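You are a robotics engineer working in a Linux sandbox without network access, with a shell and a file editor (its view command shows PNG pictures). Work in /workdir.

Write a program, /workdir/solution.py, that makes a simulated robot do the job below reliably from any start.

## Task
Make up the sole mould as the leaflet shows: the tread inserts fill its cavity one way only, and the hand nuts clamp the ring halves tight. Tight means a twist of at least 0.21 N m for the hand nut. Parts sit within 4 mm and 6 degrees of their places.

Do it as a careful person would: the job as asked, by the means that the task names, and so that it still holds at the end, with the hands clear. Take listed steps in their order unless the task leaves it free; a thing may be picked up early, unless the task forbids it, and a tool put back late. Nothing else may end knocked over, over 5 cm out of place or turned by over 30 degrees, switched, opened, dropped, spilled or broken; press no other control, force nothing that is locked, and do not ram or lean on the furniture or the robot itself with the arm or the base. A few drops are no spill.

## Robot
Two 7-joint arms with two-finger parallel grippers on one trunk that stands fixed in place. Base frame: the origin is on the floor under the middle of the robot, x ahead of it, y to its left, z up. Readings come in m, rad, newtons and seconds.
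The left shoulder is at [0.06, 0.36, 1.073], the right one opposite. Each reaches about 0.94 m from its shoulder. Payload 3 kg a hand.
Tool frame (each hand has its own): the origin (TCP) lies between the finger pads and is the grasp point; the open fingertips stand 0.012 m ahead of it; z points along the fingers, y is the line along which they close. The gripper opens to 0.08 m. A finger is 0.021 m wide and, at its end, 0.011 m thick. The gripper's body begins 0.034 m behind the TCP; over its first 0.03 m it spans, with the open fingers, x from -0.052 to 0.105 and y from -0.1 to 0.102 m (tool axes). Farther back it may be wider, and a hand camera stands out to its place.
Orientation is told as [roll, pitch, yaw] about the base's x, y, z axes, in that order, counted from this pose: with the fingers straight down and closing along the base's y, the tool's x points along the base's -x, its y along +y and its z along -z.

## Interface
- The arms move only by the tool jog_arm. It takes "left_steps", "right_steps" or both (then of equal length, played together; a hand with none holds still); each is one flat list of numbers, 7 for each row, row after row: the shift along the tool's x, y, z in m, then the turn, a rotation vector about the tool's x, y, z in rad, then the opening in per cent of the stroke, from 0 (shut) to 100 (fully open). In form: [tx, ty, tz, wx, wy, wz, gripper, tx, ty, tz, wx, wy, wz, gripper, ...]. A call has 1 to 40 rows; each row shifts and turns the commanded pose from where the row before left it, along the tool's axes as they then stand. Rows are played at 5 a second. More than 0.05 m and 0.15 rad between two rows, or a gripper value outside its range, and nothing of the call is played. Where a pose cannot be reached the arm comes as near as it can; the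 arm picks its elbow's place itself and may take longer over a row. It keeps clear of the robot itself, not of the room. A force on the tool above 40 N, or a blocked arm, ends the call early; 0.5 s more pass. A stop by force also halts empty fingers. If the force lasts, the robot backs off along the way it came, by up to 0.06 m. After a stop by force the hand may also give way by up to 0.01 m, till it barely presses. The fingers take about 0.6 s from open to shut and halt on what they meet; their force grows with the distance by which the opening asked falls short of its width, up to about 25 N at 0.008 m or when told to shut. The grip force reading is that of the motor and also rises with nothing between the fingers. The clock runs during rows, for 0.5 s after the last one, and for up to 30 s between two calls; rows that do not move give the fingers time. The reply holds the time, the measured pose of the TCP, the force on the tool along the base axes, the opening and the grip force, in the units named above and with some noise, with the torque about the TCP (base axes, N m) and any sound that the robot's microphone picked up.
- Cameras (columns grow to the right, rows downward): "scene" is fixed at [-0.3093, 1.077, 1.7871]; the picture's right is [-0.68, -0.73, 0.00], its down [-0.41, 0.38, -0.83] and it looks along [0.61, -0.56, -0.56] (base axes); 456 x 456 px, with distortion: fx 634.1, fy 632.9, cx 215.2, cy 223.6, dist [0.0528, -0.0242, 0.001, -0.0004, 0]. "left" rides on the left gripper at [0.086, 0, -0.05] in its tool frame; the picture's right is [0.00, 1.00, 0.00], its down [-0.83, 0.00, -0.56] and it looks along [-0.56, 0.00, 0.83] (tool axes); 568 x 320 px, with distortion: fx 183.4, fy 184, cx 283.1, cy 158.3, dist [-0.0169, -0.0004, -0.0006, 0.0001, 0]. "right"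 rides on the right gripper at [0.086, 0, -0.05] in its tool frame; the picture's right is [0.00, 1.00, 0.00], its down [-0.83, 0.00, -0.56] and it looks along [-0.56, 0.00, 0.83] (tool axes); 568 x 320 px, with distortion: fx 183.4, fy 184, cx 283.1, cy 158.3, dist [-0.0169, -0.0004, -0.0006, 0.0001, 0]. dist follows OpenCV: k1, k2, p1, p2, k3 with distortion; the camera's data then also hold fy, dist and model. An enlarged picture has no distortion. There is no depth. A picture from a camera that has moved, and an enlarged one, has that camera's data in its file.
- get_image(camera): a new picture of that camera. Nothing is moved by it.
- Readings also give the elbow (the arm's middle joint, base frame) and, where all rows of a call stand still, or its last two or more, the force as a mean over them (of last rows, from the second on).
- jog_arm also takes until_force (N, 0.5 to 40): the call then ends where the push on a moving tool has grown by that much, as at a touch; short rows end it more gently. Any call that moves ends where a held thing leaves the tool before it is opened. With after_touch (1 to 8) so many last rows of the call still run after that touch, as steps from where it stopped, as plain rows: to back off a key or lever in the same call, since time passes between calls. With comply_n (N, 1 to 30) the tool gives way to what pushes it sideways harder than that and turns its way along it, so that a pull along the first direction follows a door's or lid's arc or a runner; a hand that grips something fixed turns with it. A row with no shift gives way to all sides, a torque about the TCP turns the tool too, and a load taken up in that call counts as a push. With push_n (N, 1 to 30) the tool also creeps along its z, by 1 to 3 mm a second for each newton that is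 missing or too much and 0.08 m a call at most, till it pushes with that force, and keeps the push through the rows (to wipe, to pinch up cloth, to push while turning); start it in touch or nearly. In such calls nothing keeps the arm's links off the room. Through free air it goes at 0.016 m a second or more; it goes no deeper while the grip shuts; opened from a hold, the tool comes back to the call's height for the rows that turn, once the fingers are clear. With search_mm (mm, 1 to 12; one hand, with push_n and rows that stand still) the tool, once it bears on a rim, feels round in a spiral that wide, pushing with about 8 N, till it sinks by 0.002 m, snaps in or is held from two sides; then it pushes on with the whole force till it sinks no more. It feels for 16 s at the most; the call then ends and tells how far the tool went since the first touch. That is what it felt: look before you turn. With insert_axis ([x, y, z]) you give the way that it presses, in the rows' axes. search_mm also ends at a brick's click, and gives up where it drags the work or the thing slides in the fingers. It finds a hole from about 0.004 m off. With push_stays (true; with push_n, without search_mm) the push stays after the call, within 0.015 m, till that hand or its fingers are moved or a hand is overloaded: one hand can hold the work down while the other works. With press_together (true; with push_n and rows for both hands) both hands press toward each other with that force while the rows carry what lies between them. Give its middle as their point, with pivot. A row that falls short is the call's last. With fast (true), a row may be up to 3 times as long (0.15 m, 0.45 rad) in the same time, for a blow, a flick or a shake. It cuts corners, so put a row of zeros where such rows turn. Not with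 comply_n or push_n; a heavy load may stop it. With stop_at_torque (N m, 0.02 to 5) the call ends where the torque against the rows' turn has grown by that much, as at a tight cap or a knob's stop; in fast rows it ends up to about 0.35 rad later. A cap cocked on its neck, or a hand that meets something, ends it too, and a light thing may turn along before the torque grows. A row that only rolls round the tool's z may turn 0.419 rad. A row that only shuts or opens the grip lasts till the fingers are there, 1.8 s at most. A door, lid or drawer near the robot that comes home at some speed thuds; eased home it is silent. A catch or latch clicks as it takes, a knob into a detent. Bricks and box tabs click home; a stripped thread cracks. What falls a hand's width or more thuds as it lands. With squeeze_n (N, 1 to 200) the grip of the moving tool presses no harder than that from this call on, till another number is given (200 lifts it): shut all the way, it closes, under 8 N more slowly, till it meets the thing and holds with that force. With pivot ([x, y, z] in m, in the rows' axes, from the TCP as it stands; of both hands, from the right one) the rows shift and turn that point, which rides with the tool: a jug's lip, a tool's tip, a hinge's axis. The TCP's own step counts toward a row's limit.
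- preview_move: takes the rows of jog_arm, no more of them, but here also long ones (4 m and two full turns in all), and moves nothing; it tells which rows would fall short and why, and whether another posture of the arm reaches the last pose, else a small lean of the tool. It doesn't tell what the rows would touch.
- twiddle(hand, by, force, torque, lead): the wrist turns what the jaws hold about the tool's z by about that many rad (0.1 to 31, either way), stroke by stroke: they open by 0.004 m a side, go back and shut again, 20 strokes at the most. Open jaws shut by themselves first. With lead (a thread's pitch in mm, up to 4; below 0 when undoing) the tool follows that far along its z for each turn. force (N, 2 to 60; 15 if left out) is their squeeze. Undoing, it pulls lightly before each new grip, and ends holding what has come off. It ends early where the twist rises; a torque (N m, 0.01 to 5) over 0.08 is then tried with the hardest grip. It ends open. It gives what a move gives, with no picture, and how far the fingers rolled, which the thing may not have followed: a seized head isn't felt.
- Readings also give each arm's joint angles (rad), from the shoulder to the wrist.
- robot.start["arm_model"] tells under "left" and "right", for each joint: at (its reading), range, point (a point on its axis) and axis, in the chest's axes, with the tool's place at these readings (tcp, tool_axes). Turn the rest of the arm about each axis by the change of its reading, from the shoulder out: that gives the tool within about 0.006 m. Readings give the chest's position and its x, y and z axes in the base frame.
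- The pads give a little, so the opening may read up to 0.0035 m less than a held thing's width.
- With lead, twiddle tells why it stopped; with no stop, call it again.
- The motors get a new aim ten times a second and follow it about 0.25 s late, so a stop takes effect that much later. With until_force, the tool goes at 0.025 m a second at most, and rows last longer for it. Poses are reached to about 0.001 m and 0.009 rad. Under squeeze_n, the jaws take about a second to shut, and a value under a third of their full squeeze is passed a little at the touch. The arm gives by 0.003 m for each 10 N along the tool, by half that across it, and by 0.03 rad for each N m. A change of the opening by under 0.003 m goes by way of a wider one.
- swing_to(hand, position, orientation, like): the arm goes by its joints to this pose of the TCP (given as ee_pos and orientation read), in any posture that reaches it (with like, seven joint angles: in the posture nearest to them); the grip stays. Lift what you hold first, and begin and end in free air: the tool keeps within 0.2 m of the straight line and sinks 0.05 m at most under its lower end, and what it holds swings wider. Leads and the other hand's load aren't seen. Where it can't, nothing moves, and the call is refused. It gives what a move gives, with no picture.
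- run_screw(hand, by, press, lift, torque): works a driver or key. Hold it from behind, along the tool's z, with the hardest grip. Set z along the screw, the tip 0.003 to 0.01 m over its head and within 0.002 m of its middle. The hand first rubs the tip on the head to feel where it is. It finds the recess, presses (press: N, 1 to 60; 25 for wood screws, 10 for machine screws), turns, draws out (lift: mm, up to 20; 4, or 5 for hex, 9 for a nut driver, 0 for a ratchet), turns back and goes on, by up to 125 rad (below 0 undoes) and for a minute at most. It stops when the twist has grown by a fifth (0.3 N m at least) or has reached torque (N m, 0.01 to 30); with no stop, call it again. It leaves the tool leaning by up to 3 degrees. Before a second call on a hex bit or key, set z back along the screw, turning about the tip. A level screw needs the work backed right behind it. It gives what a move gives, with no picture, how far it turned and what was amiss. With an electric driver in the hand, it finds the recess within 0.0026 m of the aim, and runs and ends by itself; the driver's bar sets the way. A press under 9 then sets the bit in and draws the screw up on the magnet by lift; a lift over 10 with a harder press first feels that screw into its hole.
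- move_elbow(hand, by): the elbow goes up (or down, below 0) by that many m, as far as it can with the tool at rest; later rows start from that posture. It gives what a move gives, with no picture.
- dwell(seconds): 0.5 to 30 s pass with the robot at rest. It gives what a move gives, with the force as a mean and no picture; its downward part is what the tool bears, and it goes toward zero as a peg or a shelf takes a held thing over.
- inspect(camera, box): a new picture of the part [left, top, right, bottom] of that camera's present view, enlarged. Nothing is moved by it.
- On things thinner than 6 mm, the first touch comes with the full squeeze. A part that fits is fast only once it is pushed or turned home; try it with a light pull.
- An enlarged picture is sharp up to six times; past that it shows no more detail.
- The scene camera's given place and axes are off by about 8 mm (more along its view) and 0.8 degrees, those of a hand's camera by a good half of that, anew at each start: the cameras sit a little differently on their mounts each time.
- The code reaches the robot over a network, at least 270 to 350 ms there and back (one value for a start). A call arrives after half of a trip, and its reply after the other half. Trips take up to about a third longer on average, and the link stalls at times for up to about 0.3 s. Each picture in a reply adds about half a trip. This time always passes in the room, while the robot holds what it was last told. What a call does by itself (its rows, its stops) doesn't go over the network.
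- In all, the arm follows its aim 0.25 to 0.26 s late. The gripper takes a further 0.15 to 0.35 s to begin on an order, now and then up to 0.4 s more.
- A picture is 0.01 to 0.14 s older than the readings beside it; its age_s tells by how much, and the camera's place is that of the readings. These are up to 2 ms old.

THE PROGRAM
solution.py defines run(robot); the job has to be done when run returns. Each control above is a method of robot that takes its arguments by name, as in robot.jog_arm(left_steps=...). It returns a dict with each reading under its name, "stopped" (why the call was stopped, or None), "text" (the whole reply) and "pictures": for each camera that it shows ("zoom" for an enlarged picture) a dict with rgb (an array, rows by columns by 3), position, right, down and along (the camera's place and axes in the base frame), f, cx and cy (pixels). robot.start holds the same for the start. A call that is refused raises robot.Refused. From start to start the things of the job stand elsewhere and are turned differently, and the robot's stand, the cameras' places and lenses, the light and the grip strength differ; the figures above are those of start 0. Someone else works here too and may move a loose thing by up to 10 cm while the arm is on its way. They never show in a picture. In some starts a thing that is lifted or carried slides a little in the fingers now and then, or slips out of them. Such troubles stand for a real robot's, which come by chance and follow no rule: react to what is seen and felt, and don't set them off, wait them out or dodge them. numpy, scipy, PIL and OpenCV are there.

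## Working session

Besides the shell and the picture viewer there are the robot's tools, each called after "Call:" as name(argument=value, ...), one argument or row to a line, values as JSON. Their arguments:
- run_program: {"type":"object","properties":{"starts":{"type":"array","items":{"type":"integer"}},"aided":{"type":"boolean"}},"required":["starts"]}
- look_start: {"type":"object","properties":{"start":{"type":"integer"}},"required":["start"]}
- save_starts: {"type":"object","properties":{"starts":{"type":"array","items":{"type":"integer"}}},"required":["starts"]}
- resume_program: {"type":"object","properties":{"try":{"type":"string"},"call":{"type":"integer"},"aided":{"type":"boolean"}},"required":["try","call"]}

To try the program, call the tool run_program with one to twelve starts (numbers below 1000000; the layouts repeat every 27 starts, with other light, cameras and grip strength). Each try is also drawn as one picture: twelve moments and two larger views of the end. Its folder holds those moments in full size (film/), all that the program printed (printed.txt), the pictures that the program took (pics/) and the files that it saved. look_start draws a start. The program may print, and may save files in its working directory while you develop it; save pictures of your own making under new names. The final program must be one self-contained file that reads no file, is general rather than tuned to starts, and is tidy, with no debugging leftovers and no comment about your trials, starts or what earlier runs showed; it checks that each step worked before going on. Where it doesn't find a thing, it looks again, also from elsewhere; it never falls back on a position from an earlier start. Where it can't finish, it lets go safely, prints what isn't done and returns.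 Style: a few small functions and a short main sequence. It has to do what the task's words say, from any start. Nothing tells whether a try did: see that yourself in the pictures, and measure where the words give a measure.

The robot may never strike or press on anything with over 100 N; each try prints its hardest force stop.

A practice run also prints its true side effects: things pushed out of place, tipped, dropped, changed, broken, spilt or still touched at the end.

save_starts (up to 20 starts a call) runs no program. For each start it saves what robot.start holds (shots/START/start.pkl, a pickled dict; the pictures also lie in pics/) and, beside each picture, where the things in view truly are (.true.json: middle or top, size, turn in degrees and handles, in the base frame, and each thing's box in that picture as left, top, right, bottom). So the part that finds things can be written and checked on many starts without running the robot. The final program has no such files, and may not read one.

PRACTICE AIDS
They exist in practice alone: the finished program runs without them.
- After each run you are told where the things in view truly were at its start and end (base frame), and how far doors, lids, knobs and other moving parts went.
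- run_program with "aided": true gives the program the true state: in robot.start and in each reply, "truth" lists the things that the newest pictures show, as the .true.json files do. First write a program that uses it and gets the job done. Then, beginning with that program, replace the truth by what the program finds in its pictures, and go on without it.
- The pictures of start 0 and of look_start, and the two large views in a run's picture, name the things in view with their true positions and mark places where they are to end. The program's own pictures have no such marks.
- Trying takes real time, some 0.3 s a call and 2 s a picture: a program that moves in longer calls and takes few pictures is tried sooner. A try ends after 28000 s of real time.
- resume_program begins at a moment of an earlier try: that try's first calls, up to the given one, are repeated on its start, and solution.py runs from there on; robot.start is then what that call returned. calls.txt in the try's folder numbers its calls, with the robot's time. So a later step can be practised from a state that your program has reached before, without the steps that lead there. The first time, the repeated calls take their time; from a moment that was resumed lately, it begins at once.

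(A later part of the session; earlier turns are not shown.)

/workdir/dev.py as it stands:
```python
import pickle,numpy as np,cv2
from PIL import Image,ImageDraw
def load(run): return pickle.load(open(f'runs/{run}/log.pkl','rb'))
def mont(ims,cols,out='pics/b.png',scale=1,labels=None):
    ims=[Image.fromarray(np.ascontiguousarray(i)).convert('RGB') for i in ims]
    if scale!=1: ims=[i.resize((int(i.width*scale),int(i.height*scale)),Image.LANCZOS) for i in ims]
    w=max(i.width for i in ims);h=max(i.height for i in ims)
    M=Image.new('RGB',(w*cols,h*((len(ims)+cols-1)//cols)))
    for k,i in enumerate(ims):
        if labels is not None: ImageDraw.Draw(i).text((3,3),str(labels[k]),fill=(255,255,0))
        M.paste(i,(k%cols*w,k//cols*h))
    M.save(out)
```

```bash
cd /workdir && cat src/f_handling.py; cat seq.py; cat q4.py; cat build.sh
```

```text
# ---------------------------------------------------------------- handling

TRIES = 12
HOVER = 0.055
BODY_ENDS = [(0, -0.1, 0.034), (0, 0.1, 0.034)]     # of the gripper's body, from the TCP
LEANS = np.arange(0, 0.65, 0.1)
TAPS = np.r_[[(0, 0)], polygon(3, 6)[[0, 3, 1, 4, 2, 5]], polygon(6, 10)] * MM
TIGHT = 0.3                                         # N m, with a margin over the 0.21 asked for
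STROKE = 1.65                                       # rad that a nut is turned in one grip
PITCH = 1.25                                        # of the studs' thread, in mm


def grip_on(part, yaw, lean):
    """The hand's pose in the part's frame. A leaning hand stands back and a little higher."""
    back = 0.01 * np.sin(lean)
    return np.r_[back * np.cos(yaw), back * np.sin(yaw), part.height + 0.4 * back, 0, lean, yaw]


def askew(part, grip):
    """How far the closing fingers will turn an insert to make it square with them."""
    return wrap((grip[5] - part.yaws[0]) * part.sides) / part.sides if part in INSERTS else 0


def hindrance(arm, part, pose, grip):
    """How far a grip on a part in this pose is out of reach or runs the hand into something."""
    hand = compose(pose, grip)
    tips = place(hand, np.c_[box(0.026, part.width + 0.054), np.full(4, -0.0135)])
    overlap = np.minimum(inside_mould(arm, tips), MOULD_TOP - 0.008 - tips[:, 2])
    sag = max(max(floor_at(arm, end) + 0.01, BENCH + 0.022) - end[2]
              for end in place(hand, BODY_ENDS))
    failed = sum(apart(hand, other) < 0.009 and abs(np.sin(hand[5] - other[5])) < 0.35
                 for other in arm.blocked)
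    return arm.shortfall(hand) + max(overlap.max(), sag, 0) + 0.005 * failed


def direct_grip(arm, part, pose, seat):
    """The plainest grip that serves both here and at the seat, and how far it falls short."""
    def cost(grip):
        return hindrance(arm, part, pose, grip) + arm.shortfall(compose(seat, grip))
    stances = [(lean, 0) for lean in (LEANS[:2] if part in INSERTS else LEANS)]
    if part in RINGS:
        stances += [(lean, way * off) for lean in (0.6, 0.7) for off in (0.15, 0.3, 0.4)
                    for way in (1, -1)]
    best = min((grip_on(part, yaw + off, lean) for lean, off in stances for yaw in part.yaws),
               key=cost)
    return best, cost(best)


def awkward(arm, part, pose, seat):
    """Whether a round part is cocked in its hole, or stands where its usual grip doesn't get it."""
    grip = direct_grip(arm, part, pose, seat)[0]
    return 0.0035 < apart(pose, seat) < 0.012 or hindrance(arm, part, pose, grip) > 0.002


def any_grip(arm, part, pose):
    """The handiest grip that gets an insert from where it lies."""
    def cost(grip):
        return 100 * hindrance(arm, part, pose, grip) + grip[4] + 3 * abs(askew(part, grip))
    return min((grip_on(part, yaw, lean) for lean in LEANS for yaw in np.arange(24) * PI / 12),
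               key=cost)


def approach(arm, part, pose, grip):
    """Hover over a part and make sure that it is still there. Tell its pose as seen from there."""
    if arm.wound_up():
        arm.park()
    arm.opening, arm.grip = part.width + 0.014 + 0.02 * abs(askew(part, grip)), grip
    if not arm.travel(compose(pose, raised(grip, HOVER))):
        raise Trouble('it is out of reach')
    if part is PILLAR:
        return pose
    view = arm.look(pose, radius(part))
    seen, share = locate([view], part, pose) if part.seat else (pose, coloured(view, part, pose))
    if share < 0.4:
        raise Trouble('it is no longer where it was seen')
    return seen if pose[2] == BENCH else pose


def grasp(arm, part, pose, grip):
    """Close the fingers on a part. Tell the pose in which the hand found it."""
    pose = approach(arm, part, pose, grip)
    hand = compose(pose, grip)
    arm.go(compose(pose, raised(grip, 0.026)))
    if arm.feel(-0.026 * turn(pose)[:, 2], 2):
        arm.go(raised(arm.pose, MM))
    if arm.pose[2] > hand[2] + 0.008:
        arm.blocked.append(hand)
        raise Trouble('the fingers came down on something')
    before = arm.pose[:3]
    arm.set_fingers(0)
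    if not -0.003 < arm.width - part.width < 0.003 + 0.015 * abs(askew(part, grip)):
        raise Trouble('the fingers did not close on it')
    off, closing = (before + arm.pose[:3]) / 2 - hand[:3], turn(hand)[:, 1]
    hand[:3] += off - closing * (off @ closing)
    if arm.width < part.width + MM:
        pose = compose(pose, upright((0, 0, 0), askew(part, grip)))
    arm.holding, arm.grip = True, compose(inverse(pose), hand)
    return pose


def pick(arm, part, pose, grip):
    pose = grasp(arm, part, pose, grip)
    arm.go(raised(arm.pose, 0.02), 0.005)
    return pose


def check_grip(arm, part):
    """See how a ring half really lies in the fingers."""
    view = arm.look(arm.pose, 0.2)
    pose, share = locate([view], part, compose(arm.pose, inverse(arm.grip)),
                         (0.006, 0.006, 0.006, 0.2, 0.04, 0.2), 6000, range(6))
    if share > 0.5:
        arm.grip = compose(inverse(pose), arm.pose)


def tap(arm, part, hand):
    """Come down lightly toward a pose. Tell whether the held part got past the seat's rim."""
    arm.line_up(raised(hand, part.depth + 0.006))
    arm.feel(-UP * (part.depth + 0.01), 5)
    return arm.pose[2] < hand[2] + part.depth - MM


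def lower(arm, part, seat):
    """Lower the held part into a seat, feeling for the way in. Tell whether it went in."""
    if not arm.travel(raised(compose(seat, arm.grip), part.depth + 0.025)):
        return False
    if part in RINGS:
        check_grip(arm, part)
    hand = compose(seat, arm.grip)
    for x, y in TAPS if part in (PLUG, NUT) else TAPS[:1]:
        if tap(arm, part, hand + (x, y, 0, 0, 0, 0)):
            break
    for options in (dict(comply_n=1), dict(search_mm=3)):
        if arm.pose[2] > hand[2] + 0.0028:
            arm.press(14, **options)
    allowed = 0.007 if part in INSERTS else 0.005
    down = arm.pose[2] < hand[2] + allowed or part is NUT and arm.feel(UP * 0.004, 4)
    return down and apart(arm.pose, hand) < 0.012


def slide(arm, goal):
    """Slide the held part over the cavity's floor to a pose, as far as there is room."""
    line, hand = [arm.pose[:2]], compose(goal, arm.grip)
    arm.go(raised(arm.pose, MM))
    line.append(arm.pose[:2])
    shift = hand[:2] - np.mean(line, axis=0)
    arm.go(np.r_[arm.pose[:2] + shift, arm.pose[2], hand[3:]], MM, until_force=4)


def let_go(arm):
    """Open the fingers a little and lift them clear."""
    arm.set_fingers(max(arm.opening, arm.width + 0.006))
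    arm.go(raised(arm.pose, HOVER))


def set_down(arm):
    """Lower what the hand may hold until it rests on something, and let go."""
    if arm.holding:
        arm.holding = False
        arm.feel(UP * (BENCH + 0.012 - arm.pose[2]), 3)
    let_go(arm)


@contextmanager
def recovering(arm, part):
    """Where a step runs into trouble, tell of it and free the hand."""
    try:
        yield
    except Trouble as trouble:
        print(f'{part.name}: {trouble}')
        with suppress(Trouble):
            set_down(arm)


def set_aside(arm, part, pose, seat):
    """Move an insert to a free spot, and turn it so that one grip takes it on to its seat."""
    def cost(goal):
        hand = arm.unwound(compose(goal, arm.grip))
        short = arm.shortfall(hand) + direct_grip(arm, part, goal, seat)[1]
        return 100 * short + abs(hand[5] - arm.pose[5])
    spot = free_spot(arm)
    pick(arm, part, pose, any_grip(arm, part, pose))
    goal = min((upright(spot, yaw) for yaw in np.arange(24) * PI / 12), key=cost)
    arm.travel(raised(compose(goal, arm.grip), 0.015))
    set_down(arm)
    return goal


def scoop(arm, hand, width):
    """Come down round something until the fingers touch what it rests on; grip it and lift it."""
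    arm.opening = min(width + 0.012, 0.08)
    if not arm.travel(np.r_[hand[:2], 0.825, hand[3:]]):
        raise Trouble('it is out of reach')
    arm.feel(UP * (BENCH + 0.008 - arm.pose[2]), 2)
    arm.go(raised(arm.pose, MM))
    arm.set_fingers(0)
    if not width / 2 < arm.width < width + 0.004:
        arm.blocked.append(hand)
        raise Trouble('the fingers did not close on it')
    arm.holding, arm.blocked = True, []
    arm.go(raised(arm.pose, 0.02), 0.005)


def draw_out(arm, pose):
    """Rest the shut fingers on a part that lies against an end of the mould, and draw it away."""
    x, y, _ = place(inverse(arm.mould), pose[:3]) / MM
    start = np.array([np.sign(x) * max(abs(x), MOULD_SIZE[0] / 2 + 13), y, 55])
    arm.opening, arm.blocked = 0, []
    if not arm.travel(compose(on_mould(arm, start), upright((0, 0, 0), PI))):
        raise Trouble('it is out of reach')
    arm.feel(UP * (BENCH + 0.008 - arm.pose[2]), 2)
    way = turn(arm.mould) @ (0.012 * np.sign(x), 0.025 * np.sign(y), 0)
    arm.go(arm.pose + np.r_[way, 0, 0, 0], 0.003, push_n=3)
    arm.go(raised(arm.pose, HOVER))


def stances(part, lying):
    """Ways to stand over a fallen part: the hand's place and yaw, and the width that it grips."""
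    across = min(np.ptp(part.edge[:, :2], axis=0).max() + 0.006, 0.07) if part.seat else part.width
    if part.seat or not lying:
        return [(0, 0, yaw, across) for yaw in (0, PI) + ALONG * (not lying)]
    length = part.edge[0, 2]
    return ([(way * off, 0, yaw, across) for off in (0.008, length / 2 + 0.002)
             for yaw in (0, PI) for way in (1, -1)]
            + [(0, way * 0.008, yaw, length) for yaw in ALONG for way in (1, -1)])


def perch(arm, part, pose):
    """Move a part that can't be taken as it is to the mould's near edge.

    One that has fallen is tipped by a quarter turn on the way, if the grip allows it.
    """
    def endwise(grip):
        return abs(np.sin(grip[5])) > 0.5

    def tips(grip):
        return pose[4] and grip[4] < 0 and (not lying or grip[5] == PI and grip[0] >= 0)

    def hindered(grip, width):
        return hindrance(arm, part._replace(width=width), level, grip)

    def cost(grip, width):
        unusual = abs(grip[4]) + 0.5 * endwise(grip) + 100 * abs(grip[0])
        return 1000 * hindered(grip, width) + unusual - 2 * bool(tips(grip))
    lying, level = pose[4] == LYING, upright((*pose[:2], floor_at(arm, pose)), pose[5])
    grip, width = min(((np.array([x, y, 0.014, 0, lean, yaw]), width)
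                       for x, y, yaw, width in stances(part, lying)
                       for lean in (-0.2, 0, 0.3, 0.6)), key=lambda each: cost(*each))
    if lying and not part.seat and at_an_end(arm, pose) and hindered(grip, width) > 0.004:
        return draw_out(arm, pose)
    scoop(arm, compose(level, grip), width)
    spot = on_mould(arm, PERCH[arm.side])[:3] + UP * 0.086
    if tips(grip):
        arm.travel(np.r_[spot + UP * 0.014, 0, grip[4] + PI / 2, PI])
    else:
        yaw = 0 if part.seat else (PI / 2 if endwise(grip) else PI) - grip[5]
        arm.travel(compose(upright(spot, yaw), grip))
    arm.go(raised(arm.pose, -0.04), 0.01)
    set_down(arm)


def twist(arm, stud, way=1, squeeze=15):
    """Run the nut between the fingers down, or off. Tell whether it came tight.

    The fingers spring open after each stroke, so the strokes keep them away from the ring's handle.
    """
    hand = np.r_[stud[:2], arm.pose[2], compose(stud, grip_on(NUT, PI + way * STROKE / 2, 0))[3:]]
    arm.set_fingers(NUT.width + 0.008)
    for stroke in range(30):
        sink = way * stroke * STROKE / (2 * PI) * PITCH * MM
        arm.go(raised(hand, -min(sink, hand[2] - stud[2] - 0.009)))
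        stop = arm.read(arm.robot.twiddle(hand=arm.side, by=STROKE * way, lead=PITCH * way,
                                          force=squeeze, torque=TIGHT if way > 0 else 3 * TIGHT))
        if stop:
            break
    arm.set_fingers(NUT.width + 0.008)
    return 'rose to the torque' in stop


def reach_nut(arm, stud):
    """Feel for a nut on the stud and put the fingers round it. Tell how high its top is, if any."""
    arm.opening = 0.014
    arm.travel(raised(compose(stud, grip_on(NUT, PI, 0)), 0.025))
    arm.feel(-UP * 0.035, 3)
    top = arm.pose[2] - 0.012
    if top > stud[2] + 0.004:
        arm.go(raised(arm.pose, 0.005))
        arm.set_fingers(NUT.width + 0.014)
        arm.feel(UP * (top + MM - arm.pose[2]), 3)
        return top


def fastened(arm, stud):
    """Whether a nut is down on the stud and tight. One that stays high is run off and on again."""
    for attempt in range(4):
        with recovering(arm, NUT):
            top = reach_nut(arm, stud)
            if top is None:
                return False
            down = top < stud[2] + 0.016
            if attempt and not down:
                twist(arm, stud, -1, 60)
            tight = twist(arm, stud, 1, 60 if down else 15)
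            let_go(arm)
            if down and tight:
                return True
    raise Unfinished('a hand nut would not go down and come tight')


def bring(arm, part, pose, seat):
    """Take a part from its pose to its seat."""
    pose = pick(arm, part, pose, direct_grip(arm, part, pose, seat)[0])
    if not lower(arm, part, compose(seat, upright(part.free)) if part in INSERTS else seat):
        if lower(arm, part, pose):
            let_go(arm)
        raise Trouble('it did not go in')
    if part in INSERTS:
        slide(arm, compose(seat, upright(-0.2 * part.free)))
    if part is NUT:
        twist(arm, seat)
    let_go(arm)


def way_back(arm, source):
    """Poses on the way that the hand has come, where a ring half may have left it."""
    way = np.r_[source[:2] - arm.pose[:2], 0, 0, 0, 0]
    length = np.linalg.norm(way) + 1e-6
    last = upright((*arm.pose[:2], DROPPED), arm.pose[5] - arm.grip[5])
    return [last + way * back / length for back in (0, 0.06, 0.12) if back < length + 0.03]


def put(arm, part, spot, zone, trail=(), before=None):
    """Put a part in its seat and check it. After any trouble, look for it anew and try again."""
    seat, before = seat_of(arm, part, spot), None if part in RINGS else before or survey(arm)
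    for _ in range(TRIES):
        pose = find(arm, part, zone, trail)
        if pose is not None:
            with recovering(arm, part):
                if pose[4] >= LYING or not part.seat and awkward(arm, part, pose, seat):
                    perch(arm, part, pose)
                else:
                    if part in INSERTS and direct_grip(arm, part, pose, seat)[1] > 0:
                        pose = set_aside(arm, part, pose, seat)
                    bring(arm, part, pose, seat)
            trail = way_back(arm, pose)
        seat = seat_of(arm, part, spot)
        if fastened(arm, seat) if part is NUT else sits(arm, part, seat):
            return
        if before:
            trail = changed_since(arm, before)
    raise Unfinished(f'the {part.name} ' + ('was not found' if pose is None else 'did not go in'))


def true_up(arm, part, spot, zone):
    """Slide a seated insert or plug back to its place, if it has been pushed aside or turned."""
    seat, before = on_mould(arm, spot), None
    for allowed in (0.0025, 0.003, 0.003, 0.0035, 0.0035):
        pose = seen_down(arm, part, seat)
        if pose is None:
            if not sits(arm, part, seat_of(arm, part, spot)):
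                trail = changed_since(arm, before) if before else []
                put(arm, part, spot, zone, trail + [seat[None, :3]], before)
        elif close_to(pose, seat, allowed, 24 * allowed):
            return
        else:
            before, grip = survey(arm), direct_grip(arm, part, pose, seat)[0]
            if part is PLUG:
                grip[5] -= wrap(pose[5] - seat[5]) / 2
            with recovering(arm, part):
                grasp(arm, part, pose, grip)
                slide(arm, seat)
                let_go(arm)
    print(f'The {part.name} may be a little off its place.')


def withdraw(arm):
    """Put down what the hand may still hold and take the hand clear."""
    try:
        if arm.holding:
            set_down(arm)
        arm.park()
    except (Trouble, arm.robot.Refused) as reason:
        print(f'The {arm.side} hand could not be taken clear: {reason}')


def leaflet(left, right):
    """The steps in their order: what to do, with which arm and part, its seat and its zone."""
    inserts = [(left, part, part.seat, LEFT) for part in INSERTS]
    plug = right, PLUG, tuple(np.add(WAIST.seat, PLUG_HOLE)), RIGHT
    steps = [(action, *each) for action in (put, true_up) for each in inserts]
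    steps += [(put, *plug), (true_up, *plug)]
    steps += [(true_up, *each) for each in inserts if each[1] is not WAIST]
    steps += [(put, right, PILLAR, foot, RIGHT) for foot in PILLAR_HOLES]
    steps += [(put, left, BLUE_RING, BLUE_RING.seat, FAR_LEFT),
              (put, right, RED_RING, RED_RING.seat, FAR_RIGHT)]
    return steps + [(put, right, NUT, stud, RIGHT) for stud in STUDS]


def run(robot):
    left, right = Arm(robot, 'left'), Arm(robot, 'right')
    steps = leaflet(left, right)
    try:
        for arm, other in ((right, left), (left, right)):
            other.park()
            find_mould(arm)
        while steps:
            action, arm, *details = steps[0]
            (right if arm is left else left).park()
            action(arm, *details)
            del steps[0]
    except (Unfinished, Trouble, robot.Refused) as reason:
        left_over = [part.name for action, _, part, *_ in steps if action is put]
        print(f'Stopped: {reason}. Not done:', ', '.join(left_over))
    withdraw(left)
    withdraw(right)
import sys,glob,json,cv2,numpy as np,os
d,a,n=sys.argv[1],int(sys.argv[2]),int(sys.argv[3])
ps=[p for p in sorted(glob.glob(f'runs/{d}/pics/*.png'),key=lambda p:int(os.path.basename(p).split('_')[0])) if int(os.path.basename(p).split('_')[0])>=a][:n]
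ims=[]
for p in ps:
    im=cv2.resize(cv2.imread(p),(426,240)); j=json.load(open(p[:-3]+'json'))
    cv2.putText(im,os.path.basename(p)[:-4]+' %.3f %.3f %.3f'%tuple(j['position']),(5,16),0,0.5,(0,255,255),1); ims.append(im)
while len(ims)%4: ims.append(ims[0]*0)
cv2.imwrite('pics/b.png',np.vstack([np.hstack(ims[i:i+4]) for i in range(0,len(ims),4)]))
exec(open('dv.py').read().split("if __name__")[0])
import json,os
def pic(p):
    j=json.load(open(p+'.json')); j['rgb']=cv2.imread(p+'.png')[...,::-1]; return j
d='runs/043_start44/pics/'
w=sorted([p for p in glob.glob(d+'*_right.png') if int(os.path.basename(p).split('_')[0])<1037],key=lambda p:int(os.path.basename(p).split('_')[0]))[-1]
g=balance(pic(w[:-4])['rgb']); v=View(pic(d+'1037_zoom'),np.zeros(6),g); print(g, v.rgb[115:130,280:295].mean((0,1)))
p,q=locate([v],PILLAR,upright((0.63,-0.125,0.754)),(0.006,0.006,0,0,0,0),3000,(0,1))
print(p,q,'old',coloured(v,Shape('silver',PILLAR.edge),p),'new',coloured(v,PILLAR,p))
n=bad=0
for r in sorted(glob.glob('runs/042_start*')+glob.glob('runs/041_start*')+glob.glob('runs/039_start*')):
    for l in pickle.load(open(r+'/log.pkl','rb')):
        if l['tag'].endswith('examine_peg:guide pillar') and l.get('fits'):
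            l['pic']['rgb']=cv2.imdecode(l['pic']['rgb'],1); v=view(l); _,p0,p,q=l['fits'][0]
            if q>0.55 and coloured(v,Shape('silver',PILLAR.edge),p)>0.4: n+=1; bad+=coloured(v,PILLAR,p)<0.9
print(n,bad)
#!/bin/bash
cd /workdir; cat src/*.py > final.py; python3 lint.py final.py u; awk 'length>100{print "long line " FNR}' final.py
if [ "$1" = final ]; then cp final.py solution.py; else cat final.py tail.py $1 > solution.py; python3 lint.py solution.py; fi; wc -l final.py
```

```bash
cd /workdir && for s in 57 64; do echo == $s; ls runs/044_start$s/pics/*.png | sed 's#.*/##' | sort -n | tr '\n' ' ' | tail -c 2600; echo; done; tail -30 runs/044_start64/calls.txt | cut -c1-200
```

```text
== 57
zoom.png 584_zoom.png 587_zoom.png 590_zoom.png 593_zoom.png 596_zoom.png 599_zoom.png 602_zoom.png 605_zoom.png 608_zoom.png 612_zoom.png 618_zoom.png 621_zoom.png 624_zoom.png 627_right.png 630_right.png 633_zoom.png 636_zoom.png 663_zoom.png 666_zoom.png 669_zoom.png 676_zoom.png 679_zoom.png 682_zoom.png 685_zoom.png 688_zoom.png 691_zoom.png 694_zoom.png 697_zoom.png 700_zoom.png 703_zoom.png 706_zoom.png 709_zoom.png 712_zoom.png 715_zoom.png 718_zoom.png 721_zoom.png 728_zoom.png 731_zoom.png 734_right.png 737_zoom.png 765_zoom.png 768_zoom.png 771_zoom.png 774_zoom.png 777_zoom.png 780_zoom.png 783_zoom.png 786_zoom.png 789_zoom.png 792_right.png 795_zoom.png 798_zoom.png 801_zoom.png 838_zoom.png 841_zoom.png 844_zoom.png 847_zoom.png 850_zoom.png 853_zoom.png 856_zoom.png 859_zoom.png 862_zoom.png 865_zoom.png 868_zoom.png 871_zoom.png 874_zoom.png 877_zoom.png 881_zoom.png 884_right.png 887_zoom.png 890_zoom.png 926_zoom.png 929_zoom.png 932_zoom.png 935_zoom.png 938_zoom.png 941_zoom.png 944_zoom.png 947_zoom.png 950_zoom.png 953_right.png 956_zoom.png 959_zoom.png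 1000_zoom.png 1003_zoom.png 1007_zoom.png 1010_zoom.png 1013_zoom.png 1016_zoom.png 1019_zoom.png 1022_zoom.png 1025_zoom.png 1028_right.png 1031_zoom.png 1034_zoom.png 1078_zoom.png 1081_zoom.png 1084_zoom.png 1087_zoom.png 1090_zoom.png 1093_zoom.png 1096_zoom.png 1099_zoom.png 1102_zoom.png 1106_right.png 1109_zoom.png 1112_zoom.png 1160_zoom.png 1163_zoom.png 1166_zoom.png 1169_zoom.png 1172_zoom.png 1175_zoom.png 1178_zoom.png 1181_zoom.png 1184_zoom.png 1187_right.png 1190_zoom.png 1193_zoom.png 1238_zoom.png 1241_zoom.png 1244_zoom.png 1247_zoom.png 1250_zoom.png 1253_zoom.png 1256_zoom.png 1259_zoom.png 1262_zoom.png 1265_right.png 1268_zoom.png 1272_zoom.png 1316_zoom.png 1319_zoom.png 1322_zoom.png 1325_zoom.png 1328_zoom.png 1332_zoom.png 1335_zoom.png 1338_zoom.png 1341_zoom.png 1344_zoom.png 1347_zoom.png 1350_zoom.png 1353_right.png 1356_zoom.png 1359_zoom.png 1403_zoom.png 1406_zoom.png 1409_zoom.png 1412_zoom.png 1415_zoom.png 1418_zoom.png 1421_zoom.png 1424_zoom.png 1427_zoom.png 1430_right.png 1433_zoom.png 1436_zoom.png 1439_zoom.png 1442_zoom.png 1482_zoom.png 1485_zoom.png 1488_zoom.png 1491_zoom.png 1494_zoom.png 1497_zoom.png 1500_zoom.png 1503_zoom.png 1506_zoom.png 1509_right.png 1512_zoom.png 1515_zoom.png 1518_zoom.png 1521_zoom.png 1561_zoom.png 1564_zoom.png 1567_zoom.png 1570_zoom.png 1573_zoom.png 1576_zoom.png 1579_zoom.png 1582_zoom.png 1585_zoom.png 1588_right.png 1591_zoom.png 1594_zoom.png 1597_zoom.png 1637_zoom.png 1640_zoom.png 1643_zoom.png 
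== 64
000_left.png 000_right.png 000_scene.png 008_right.png 012_right.png 016_right.png 019_right.png 023_right.png 026_right.png 030_right.png 034_right.png 038_right.png 041_right.png 045_right.png 054_left.png 058_left.png 061_left.png 065_left.png 068_left.png 072_left.png 076_left.png 079_left.png 083_left.png 086_left.png 090_left.png 094_zoom.png 097_zoom.png 101_left.png 102_zoom.png 106_zoom.png 111_zoom.png 115_zoom.png 118_zoom.png 122_zoom.png 125_zoom.png 129_zoom.png 133_zoom.png 168_zoom.png 171_zoom.png 175_zoom.png 178_zoom.png 181_left.png 182_zoom.png 186_zoom.png 217_zoom.png 220_zoom.png 224_zoom.png 227_zoom.png 230_left.png 231_zoom.png 235_zoom.png 258_zoom.png 261_zoom.png 264_zoom.png 267_zoom.png 270_left.png 271_zoom.png 275_zoom.png 301_zoom.png 305_zoom.png 308_zoom.png 311_zoom.png 314_left.png 315_zoom.png 319_zoom.png 348_zoom.png 351_zoom.png 355_zoom.png 358_zoom.png 361_left.png 362_zoom.png 365_zoom.png 395_zoom.png 398_zoom.png 401_zoom.png 404_zoom.png 407_left.png 408_zoom.png 411_zoom.png 433_zoom.png 436_zoom.png 440_zoom.png 443_zoom.png 446_left.png 447_zoom.png 450_zoom.png 480_zoom.png 483_zoom.png 487_zoom.png 490_zoom.png 493_left.png 494_zoom.png 497_left.png 500_zoom.png 516_zoom.png 542_zoom.png 545_zoom.png 548_zoom.png 551_zoom.png 554_zoom.png 557_zoom.png 560_zoom.png 563_zoom.png 566_zoom.png 569_zoom.png 572_zoom.png 576_zoom.png 579_zoom.png 582_zoom.png 585_zoom.png 588_zoom.png 591_zoom.png 594_zoom.png 597_zoom.png 610_zoom.png 613_zoom.png 616_zoom.png 619_zoom.png 622_zoom.png 625_zoom.png 631_zoom.png 634_zoom.png 637_zoom.png 
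558 973.7 s jog_arm
559 974.7 s jog_arm
560 975.0 s inspect
561 977.9 s jog_arm
562 978.9 s jog_arm
563 979.2 s inspect
564 981.0 s jog_arm
565 982.0 s jog_arm
566 982.3 s inspect
567 985.1 s jog_arm
568 986.1 s jog_arm
569 986.4 s inspect
570 988.4 s jog_arm
571 989.4 s jog_arm
572 989.7 s inspect
573 991.8 s jog_arm
574 997.2 s jog_arm
575 998.2 s jog_arm
576 1003.2 s jog_arm
577 1004.2 s jog_arm
578 1004.5 s inspect
579 1005.8 s jog_arm
580 1006.8 s jog_arm
581 1007.1 s inspect
582 1008.5 s jog_arm
583 1009.5 s jog_arm
584 1009.8 s inspect
585 1011.4 s jog_arm
586 1016.3 s jog_arm
587 1017.3 s jog_arm
```

```bash
cd /workdir && python3 seq.py 044_start64 594 12 && cp pics/b.png pics/b64.png && python3 seq.py 044_start57 618 24 && cp pics/b.png pics/b57.png
```

```text
(no output)
```

View /workdir/pics/b64.png

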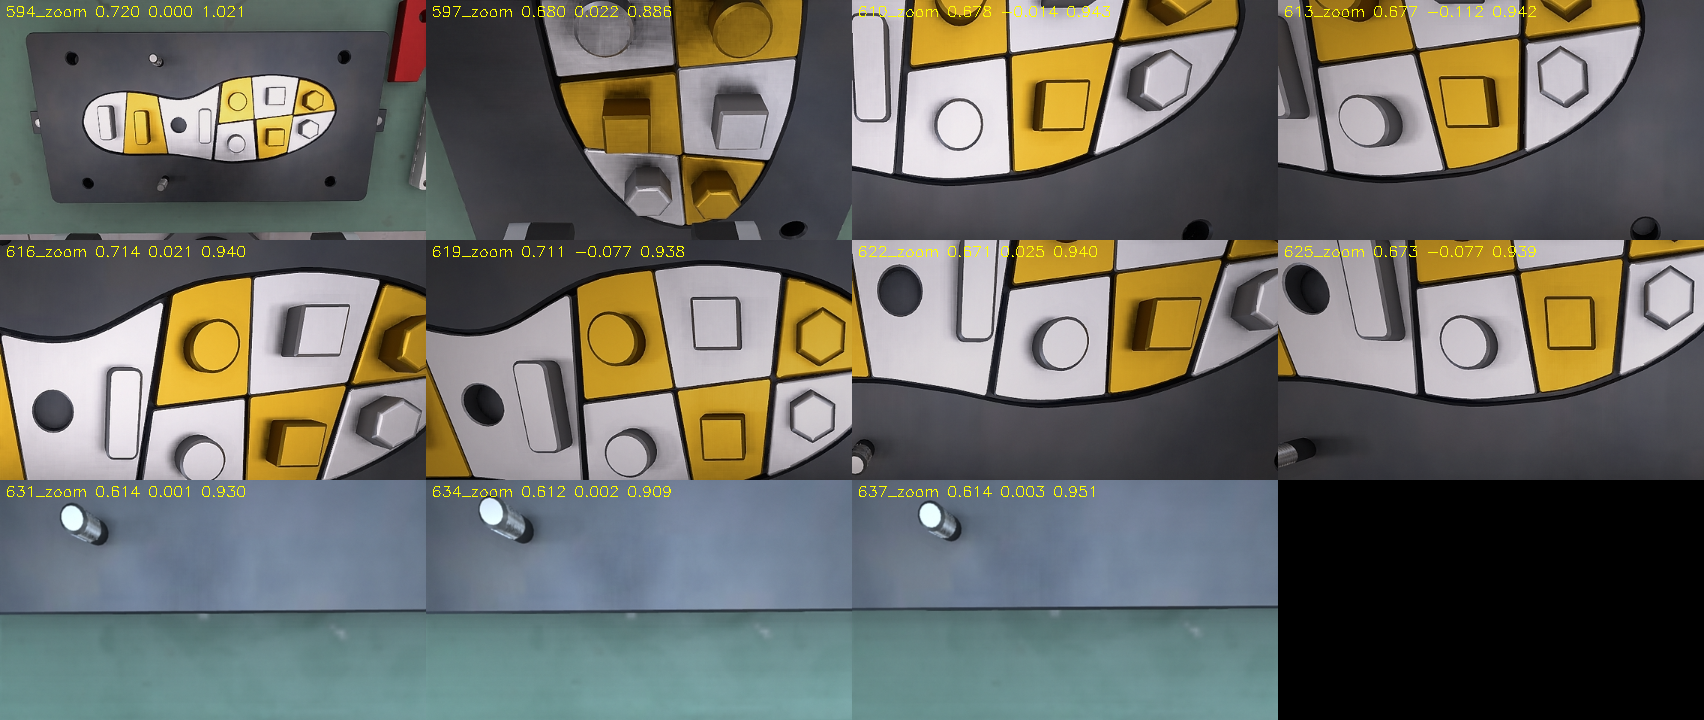

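View /workdir/pics/b57.png

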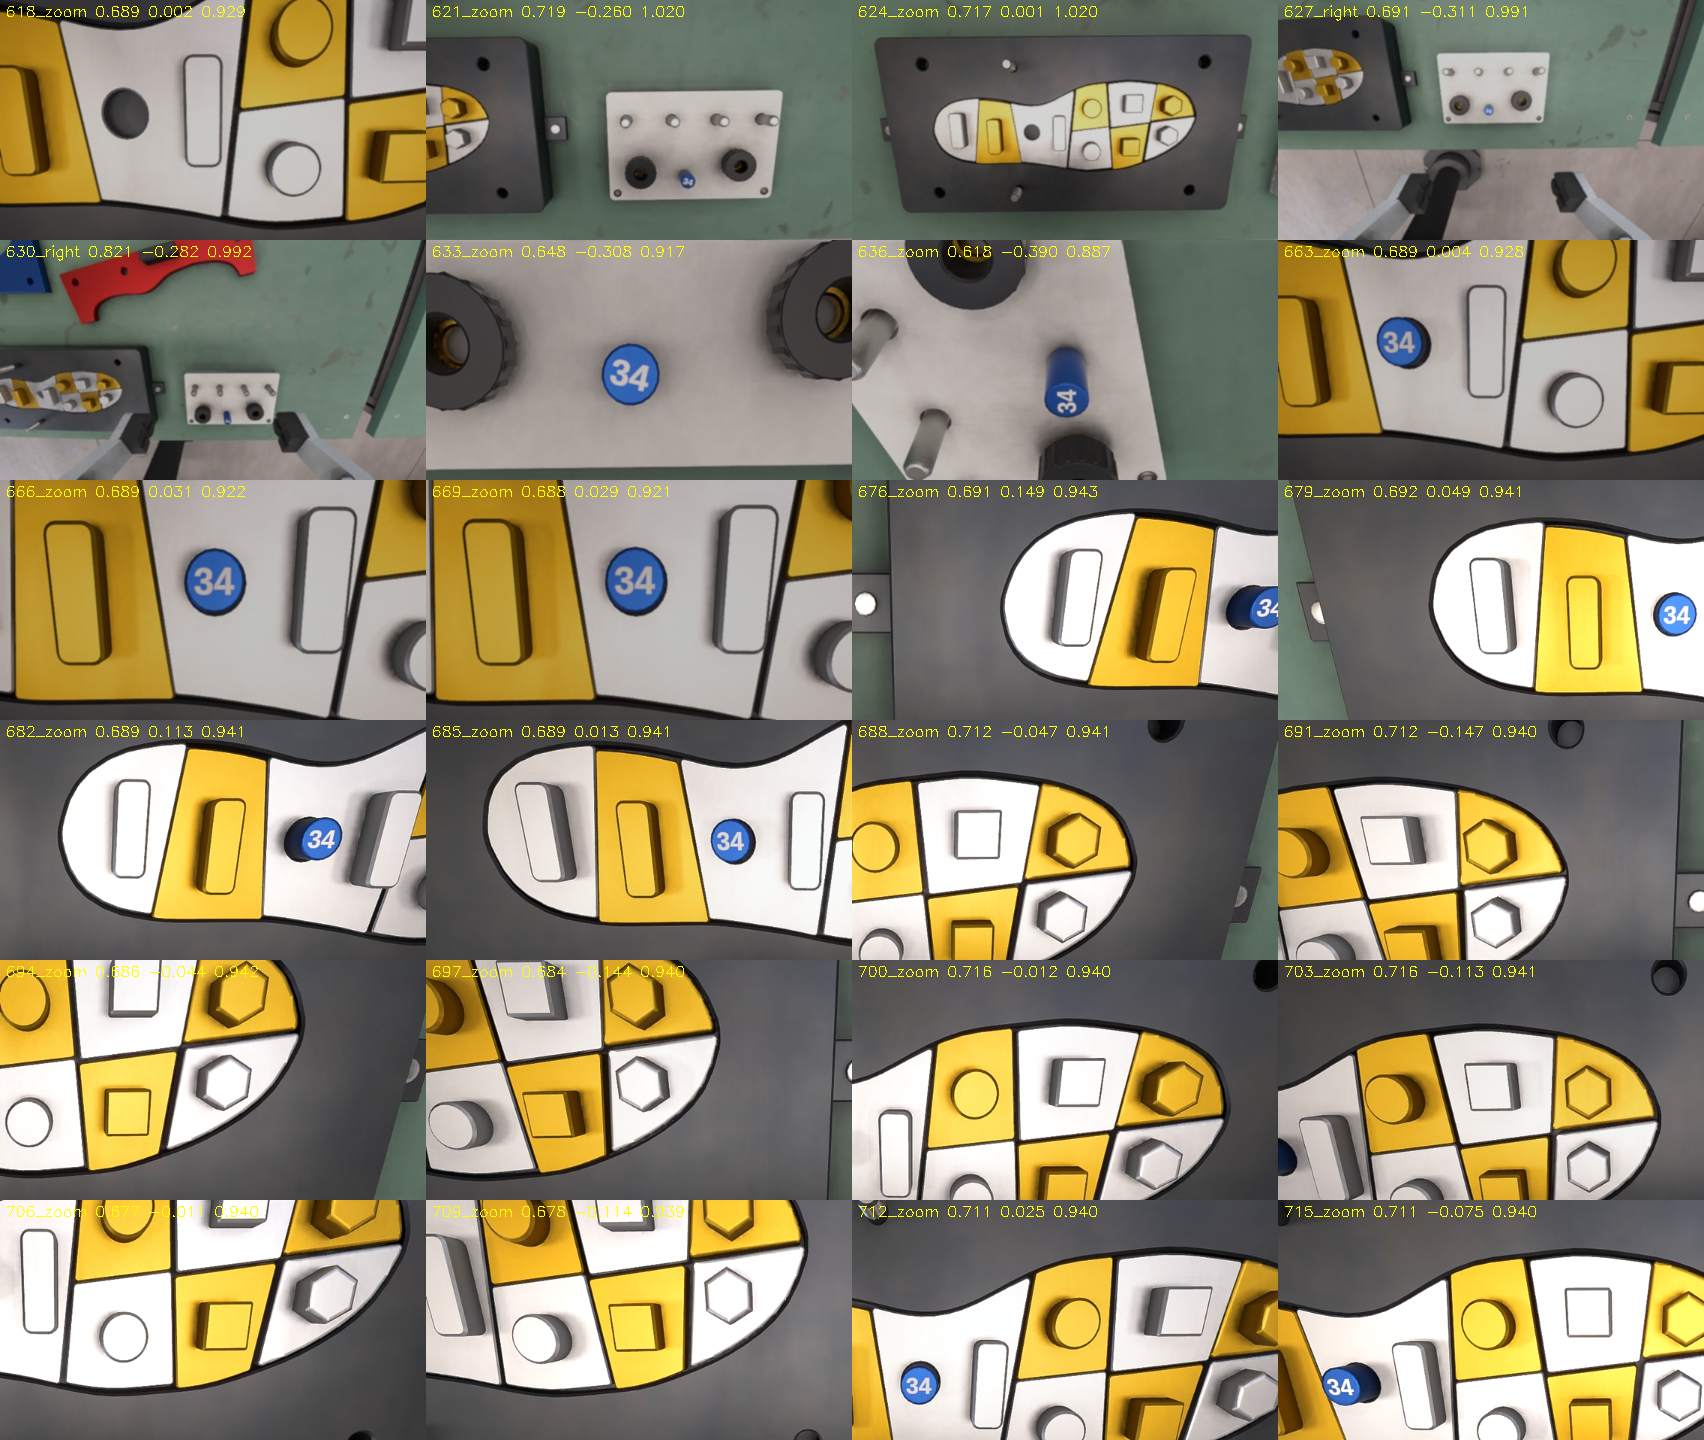

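```bash
cd /workdir && python3 seq.py 044_start64 1 12 && cp pics/b.png pics/b64.png && python3 seq.py 044_start57 728 20 && cp pics/b.png pics/b57.png; cat dv.py
```

```text
import sys,time,glob,pickle
exec(open('final.py').read())
from dev import mont
np.set_printoptions(precision=2,suppress=True,linewidth=200)
def load(run):
    L=pickle.load(open(glob.glob(f'runs/{run}*/log.pkl')[0],'rb'))
    for l in L: l['pic']['rgb']=cv2.imdecode(l['pic']['rgb'],1)
    return L
def view(l): return View(l['pic'],l['mount'],l['gain'])
SH={p.name:p for p in INSERTS+[BLUE_RING,RED_RING,PLUG,PILLAR,NUT]}
def draw(v,shape=None,pose=None,im=None,col=(255,0,255)):
    im=np.uint8(v.rgb.clip(0,255)) if im is None else im
    if shape is not None:
        for u in v.project(place(pose,shape.edge[:,:3])):
            if abs(u).max()<5000: cv2.circle(im,(int(round(u[0])),int(round(u[1]))),1,col,-1)
    return im
def show(L,cols=3,scale=1):
    ims=[]
    for l in L:
        v=view(l); im=draw(v)
        for n,p0,p,q in l.get('fits',[])[:1]:
            if n in SH: draw(v,SH[n],p,im)
        ims.append(im)
    mont(ims,cols,scale=scale,labels=['%d %s %s'%(l['n'],l['tag'][-70:],' '.join('%.2f'%f[3] for f in l.get('fits',[]))) for l in L])
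KEY={(0.044,0.059):0,(0.044,0.06):1,(0.058,0.072):2,(0.042,0.041):8,(0.035,0.043):7,(0.036,0.044):6,(0.044,0.04):5,(0.045,0.041):4,(0.04,0.033):3,(0.29,0.087):9,(0.29,0.076):10,(0.014,0.014):11}
CEN=[(-99,1.4),(-62.7,.3),(-17.5,-1.4),(101.2,23.6),(99.7,-9.2),(63.1,23.8),(63.5,-14.4),(25.6,20.4),(25.4,-18),(0,-32),(0,37.7)]
PARTS=INSERTS+[BLUE_RING,RED_RING,PLUG]
def true_pose(l,i):
    for t in l['truth'] or []:
        if KEY.get(tuple(t['size'][:2]))==i:
            p=upright([*t['centre'][:2],t['centre'][2]-t['size'][2]/2],np.radians(t['yaw']))
            if abs(p[2]-0.74)<0.002: p[2]=0.74
            if i<11: p[:3]=place(p,np.r_[np.subtract(PARTS[i].seat[:2],CEN[i]),0]*MM)
            return p
if __name__=='__main__':
    L=load(sys.argv[1]); a,b=int(sys.argv[2]),int(sys.argv[3]); pat=sys.argv[4] if len(sys.argv)>4 else ''
    import re
    S=[l for l in L if a<=l['n']<=b and re.search(pat,l['tag'])][:24]; show(S,3 if len(S)<=12 else 4,1 if len(S)<=12 else 0.8)
```

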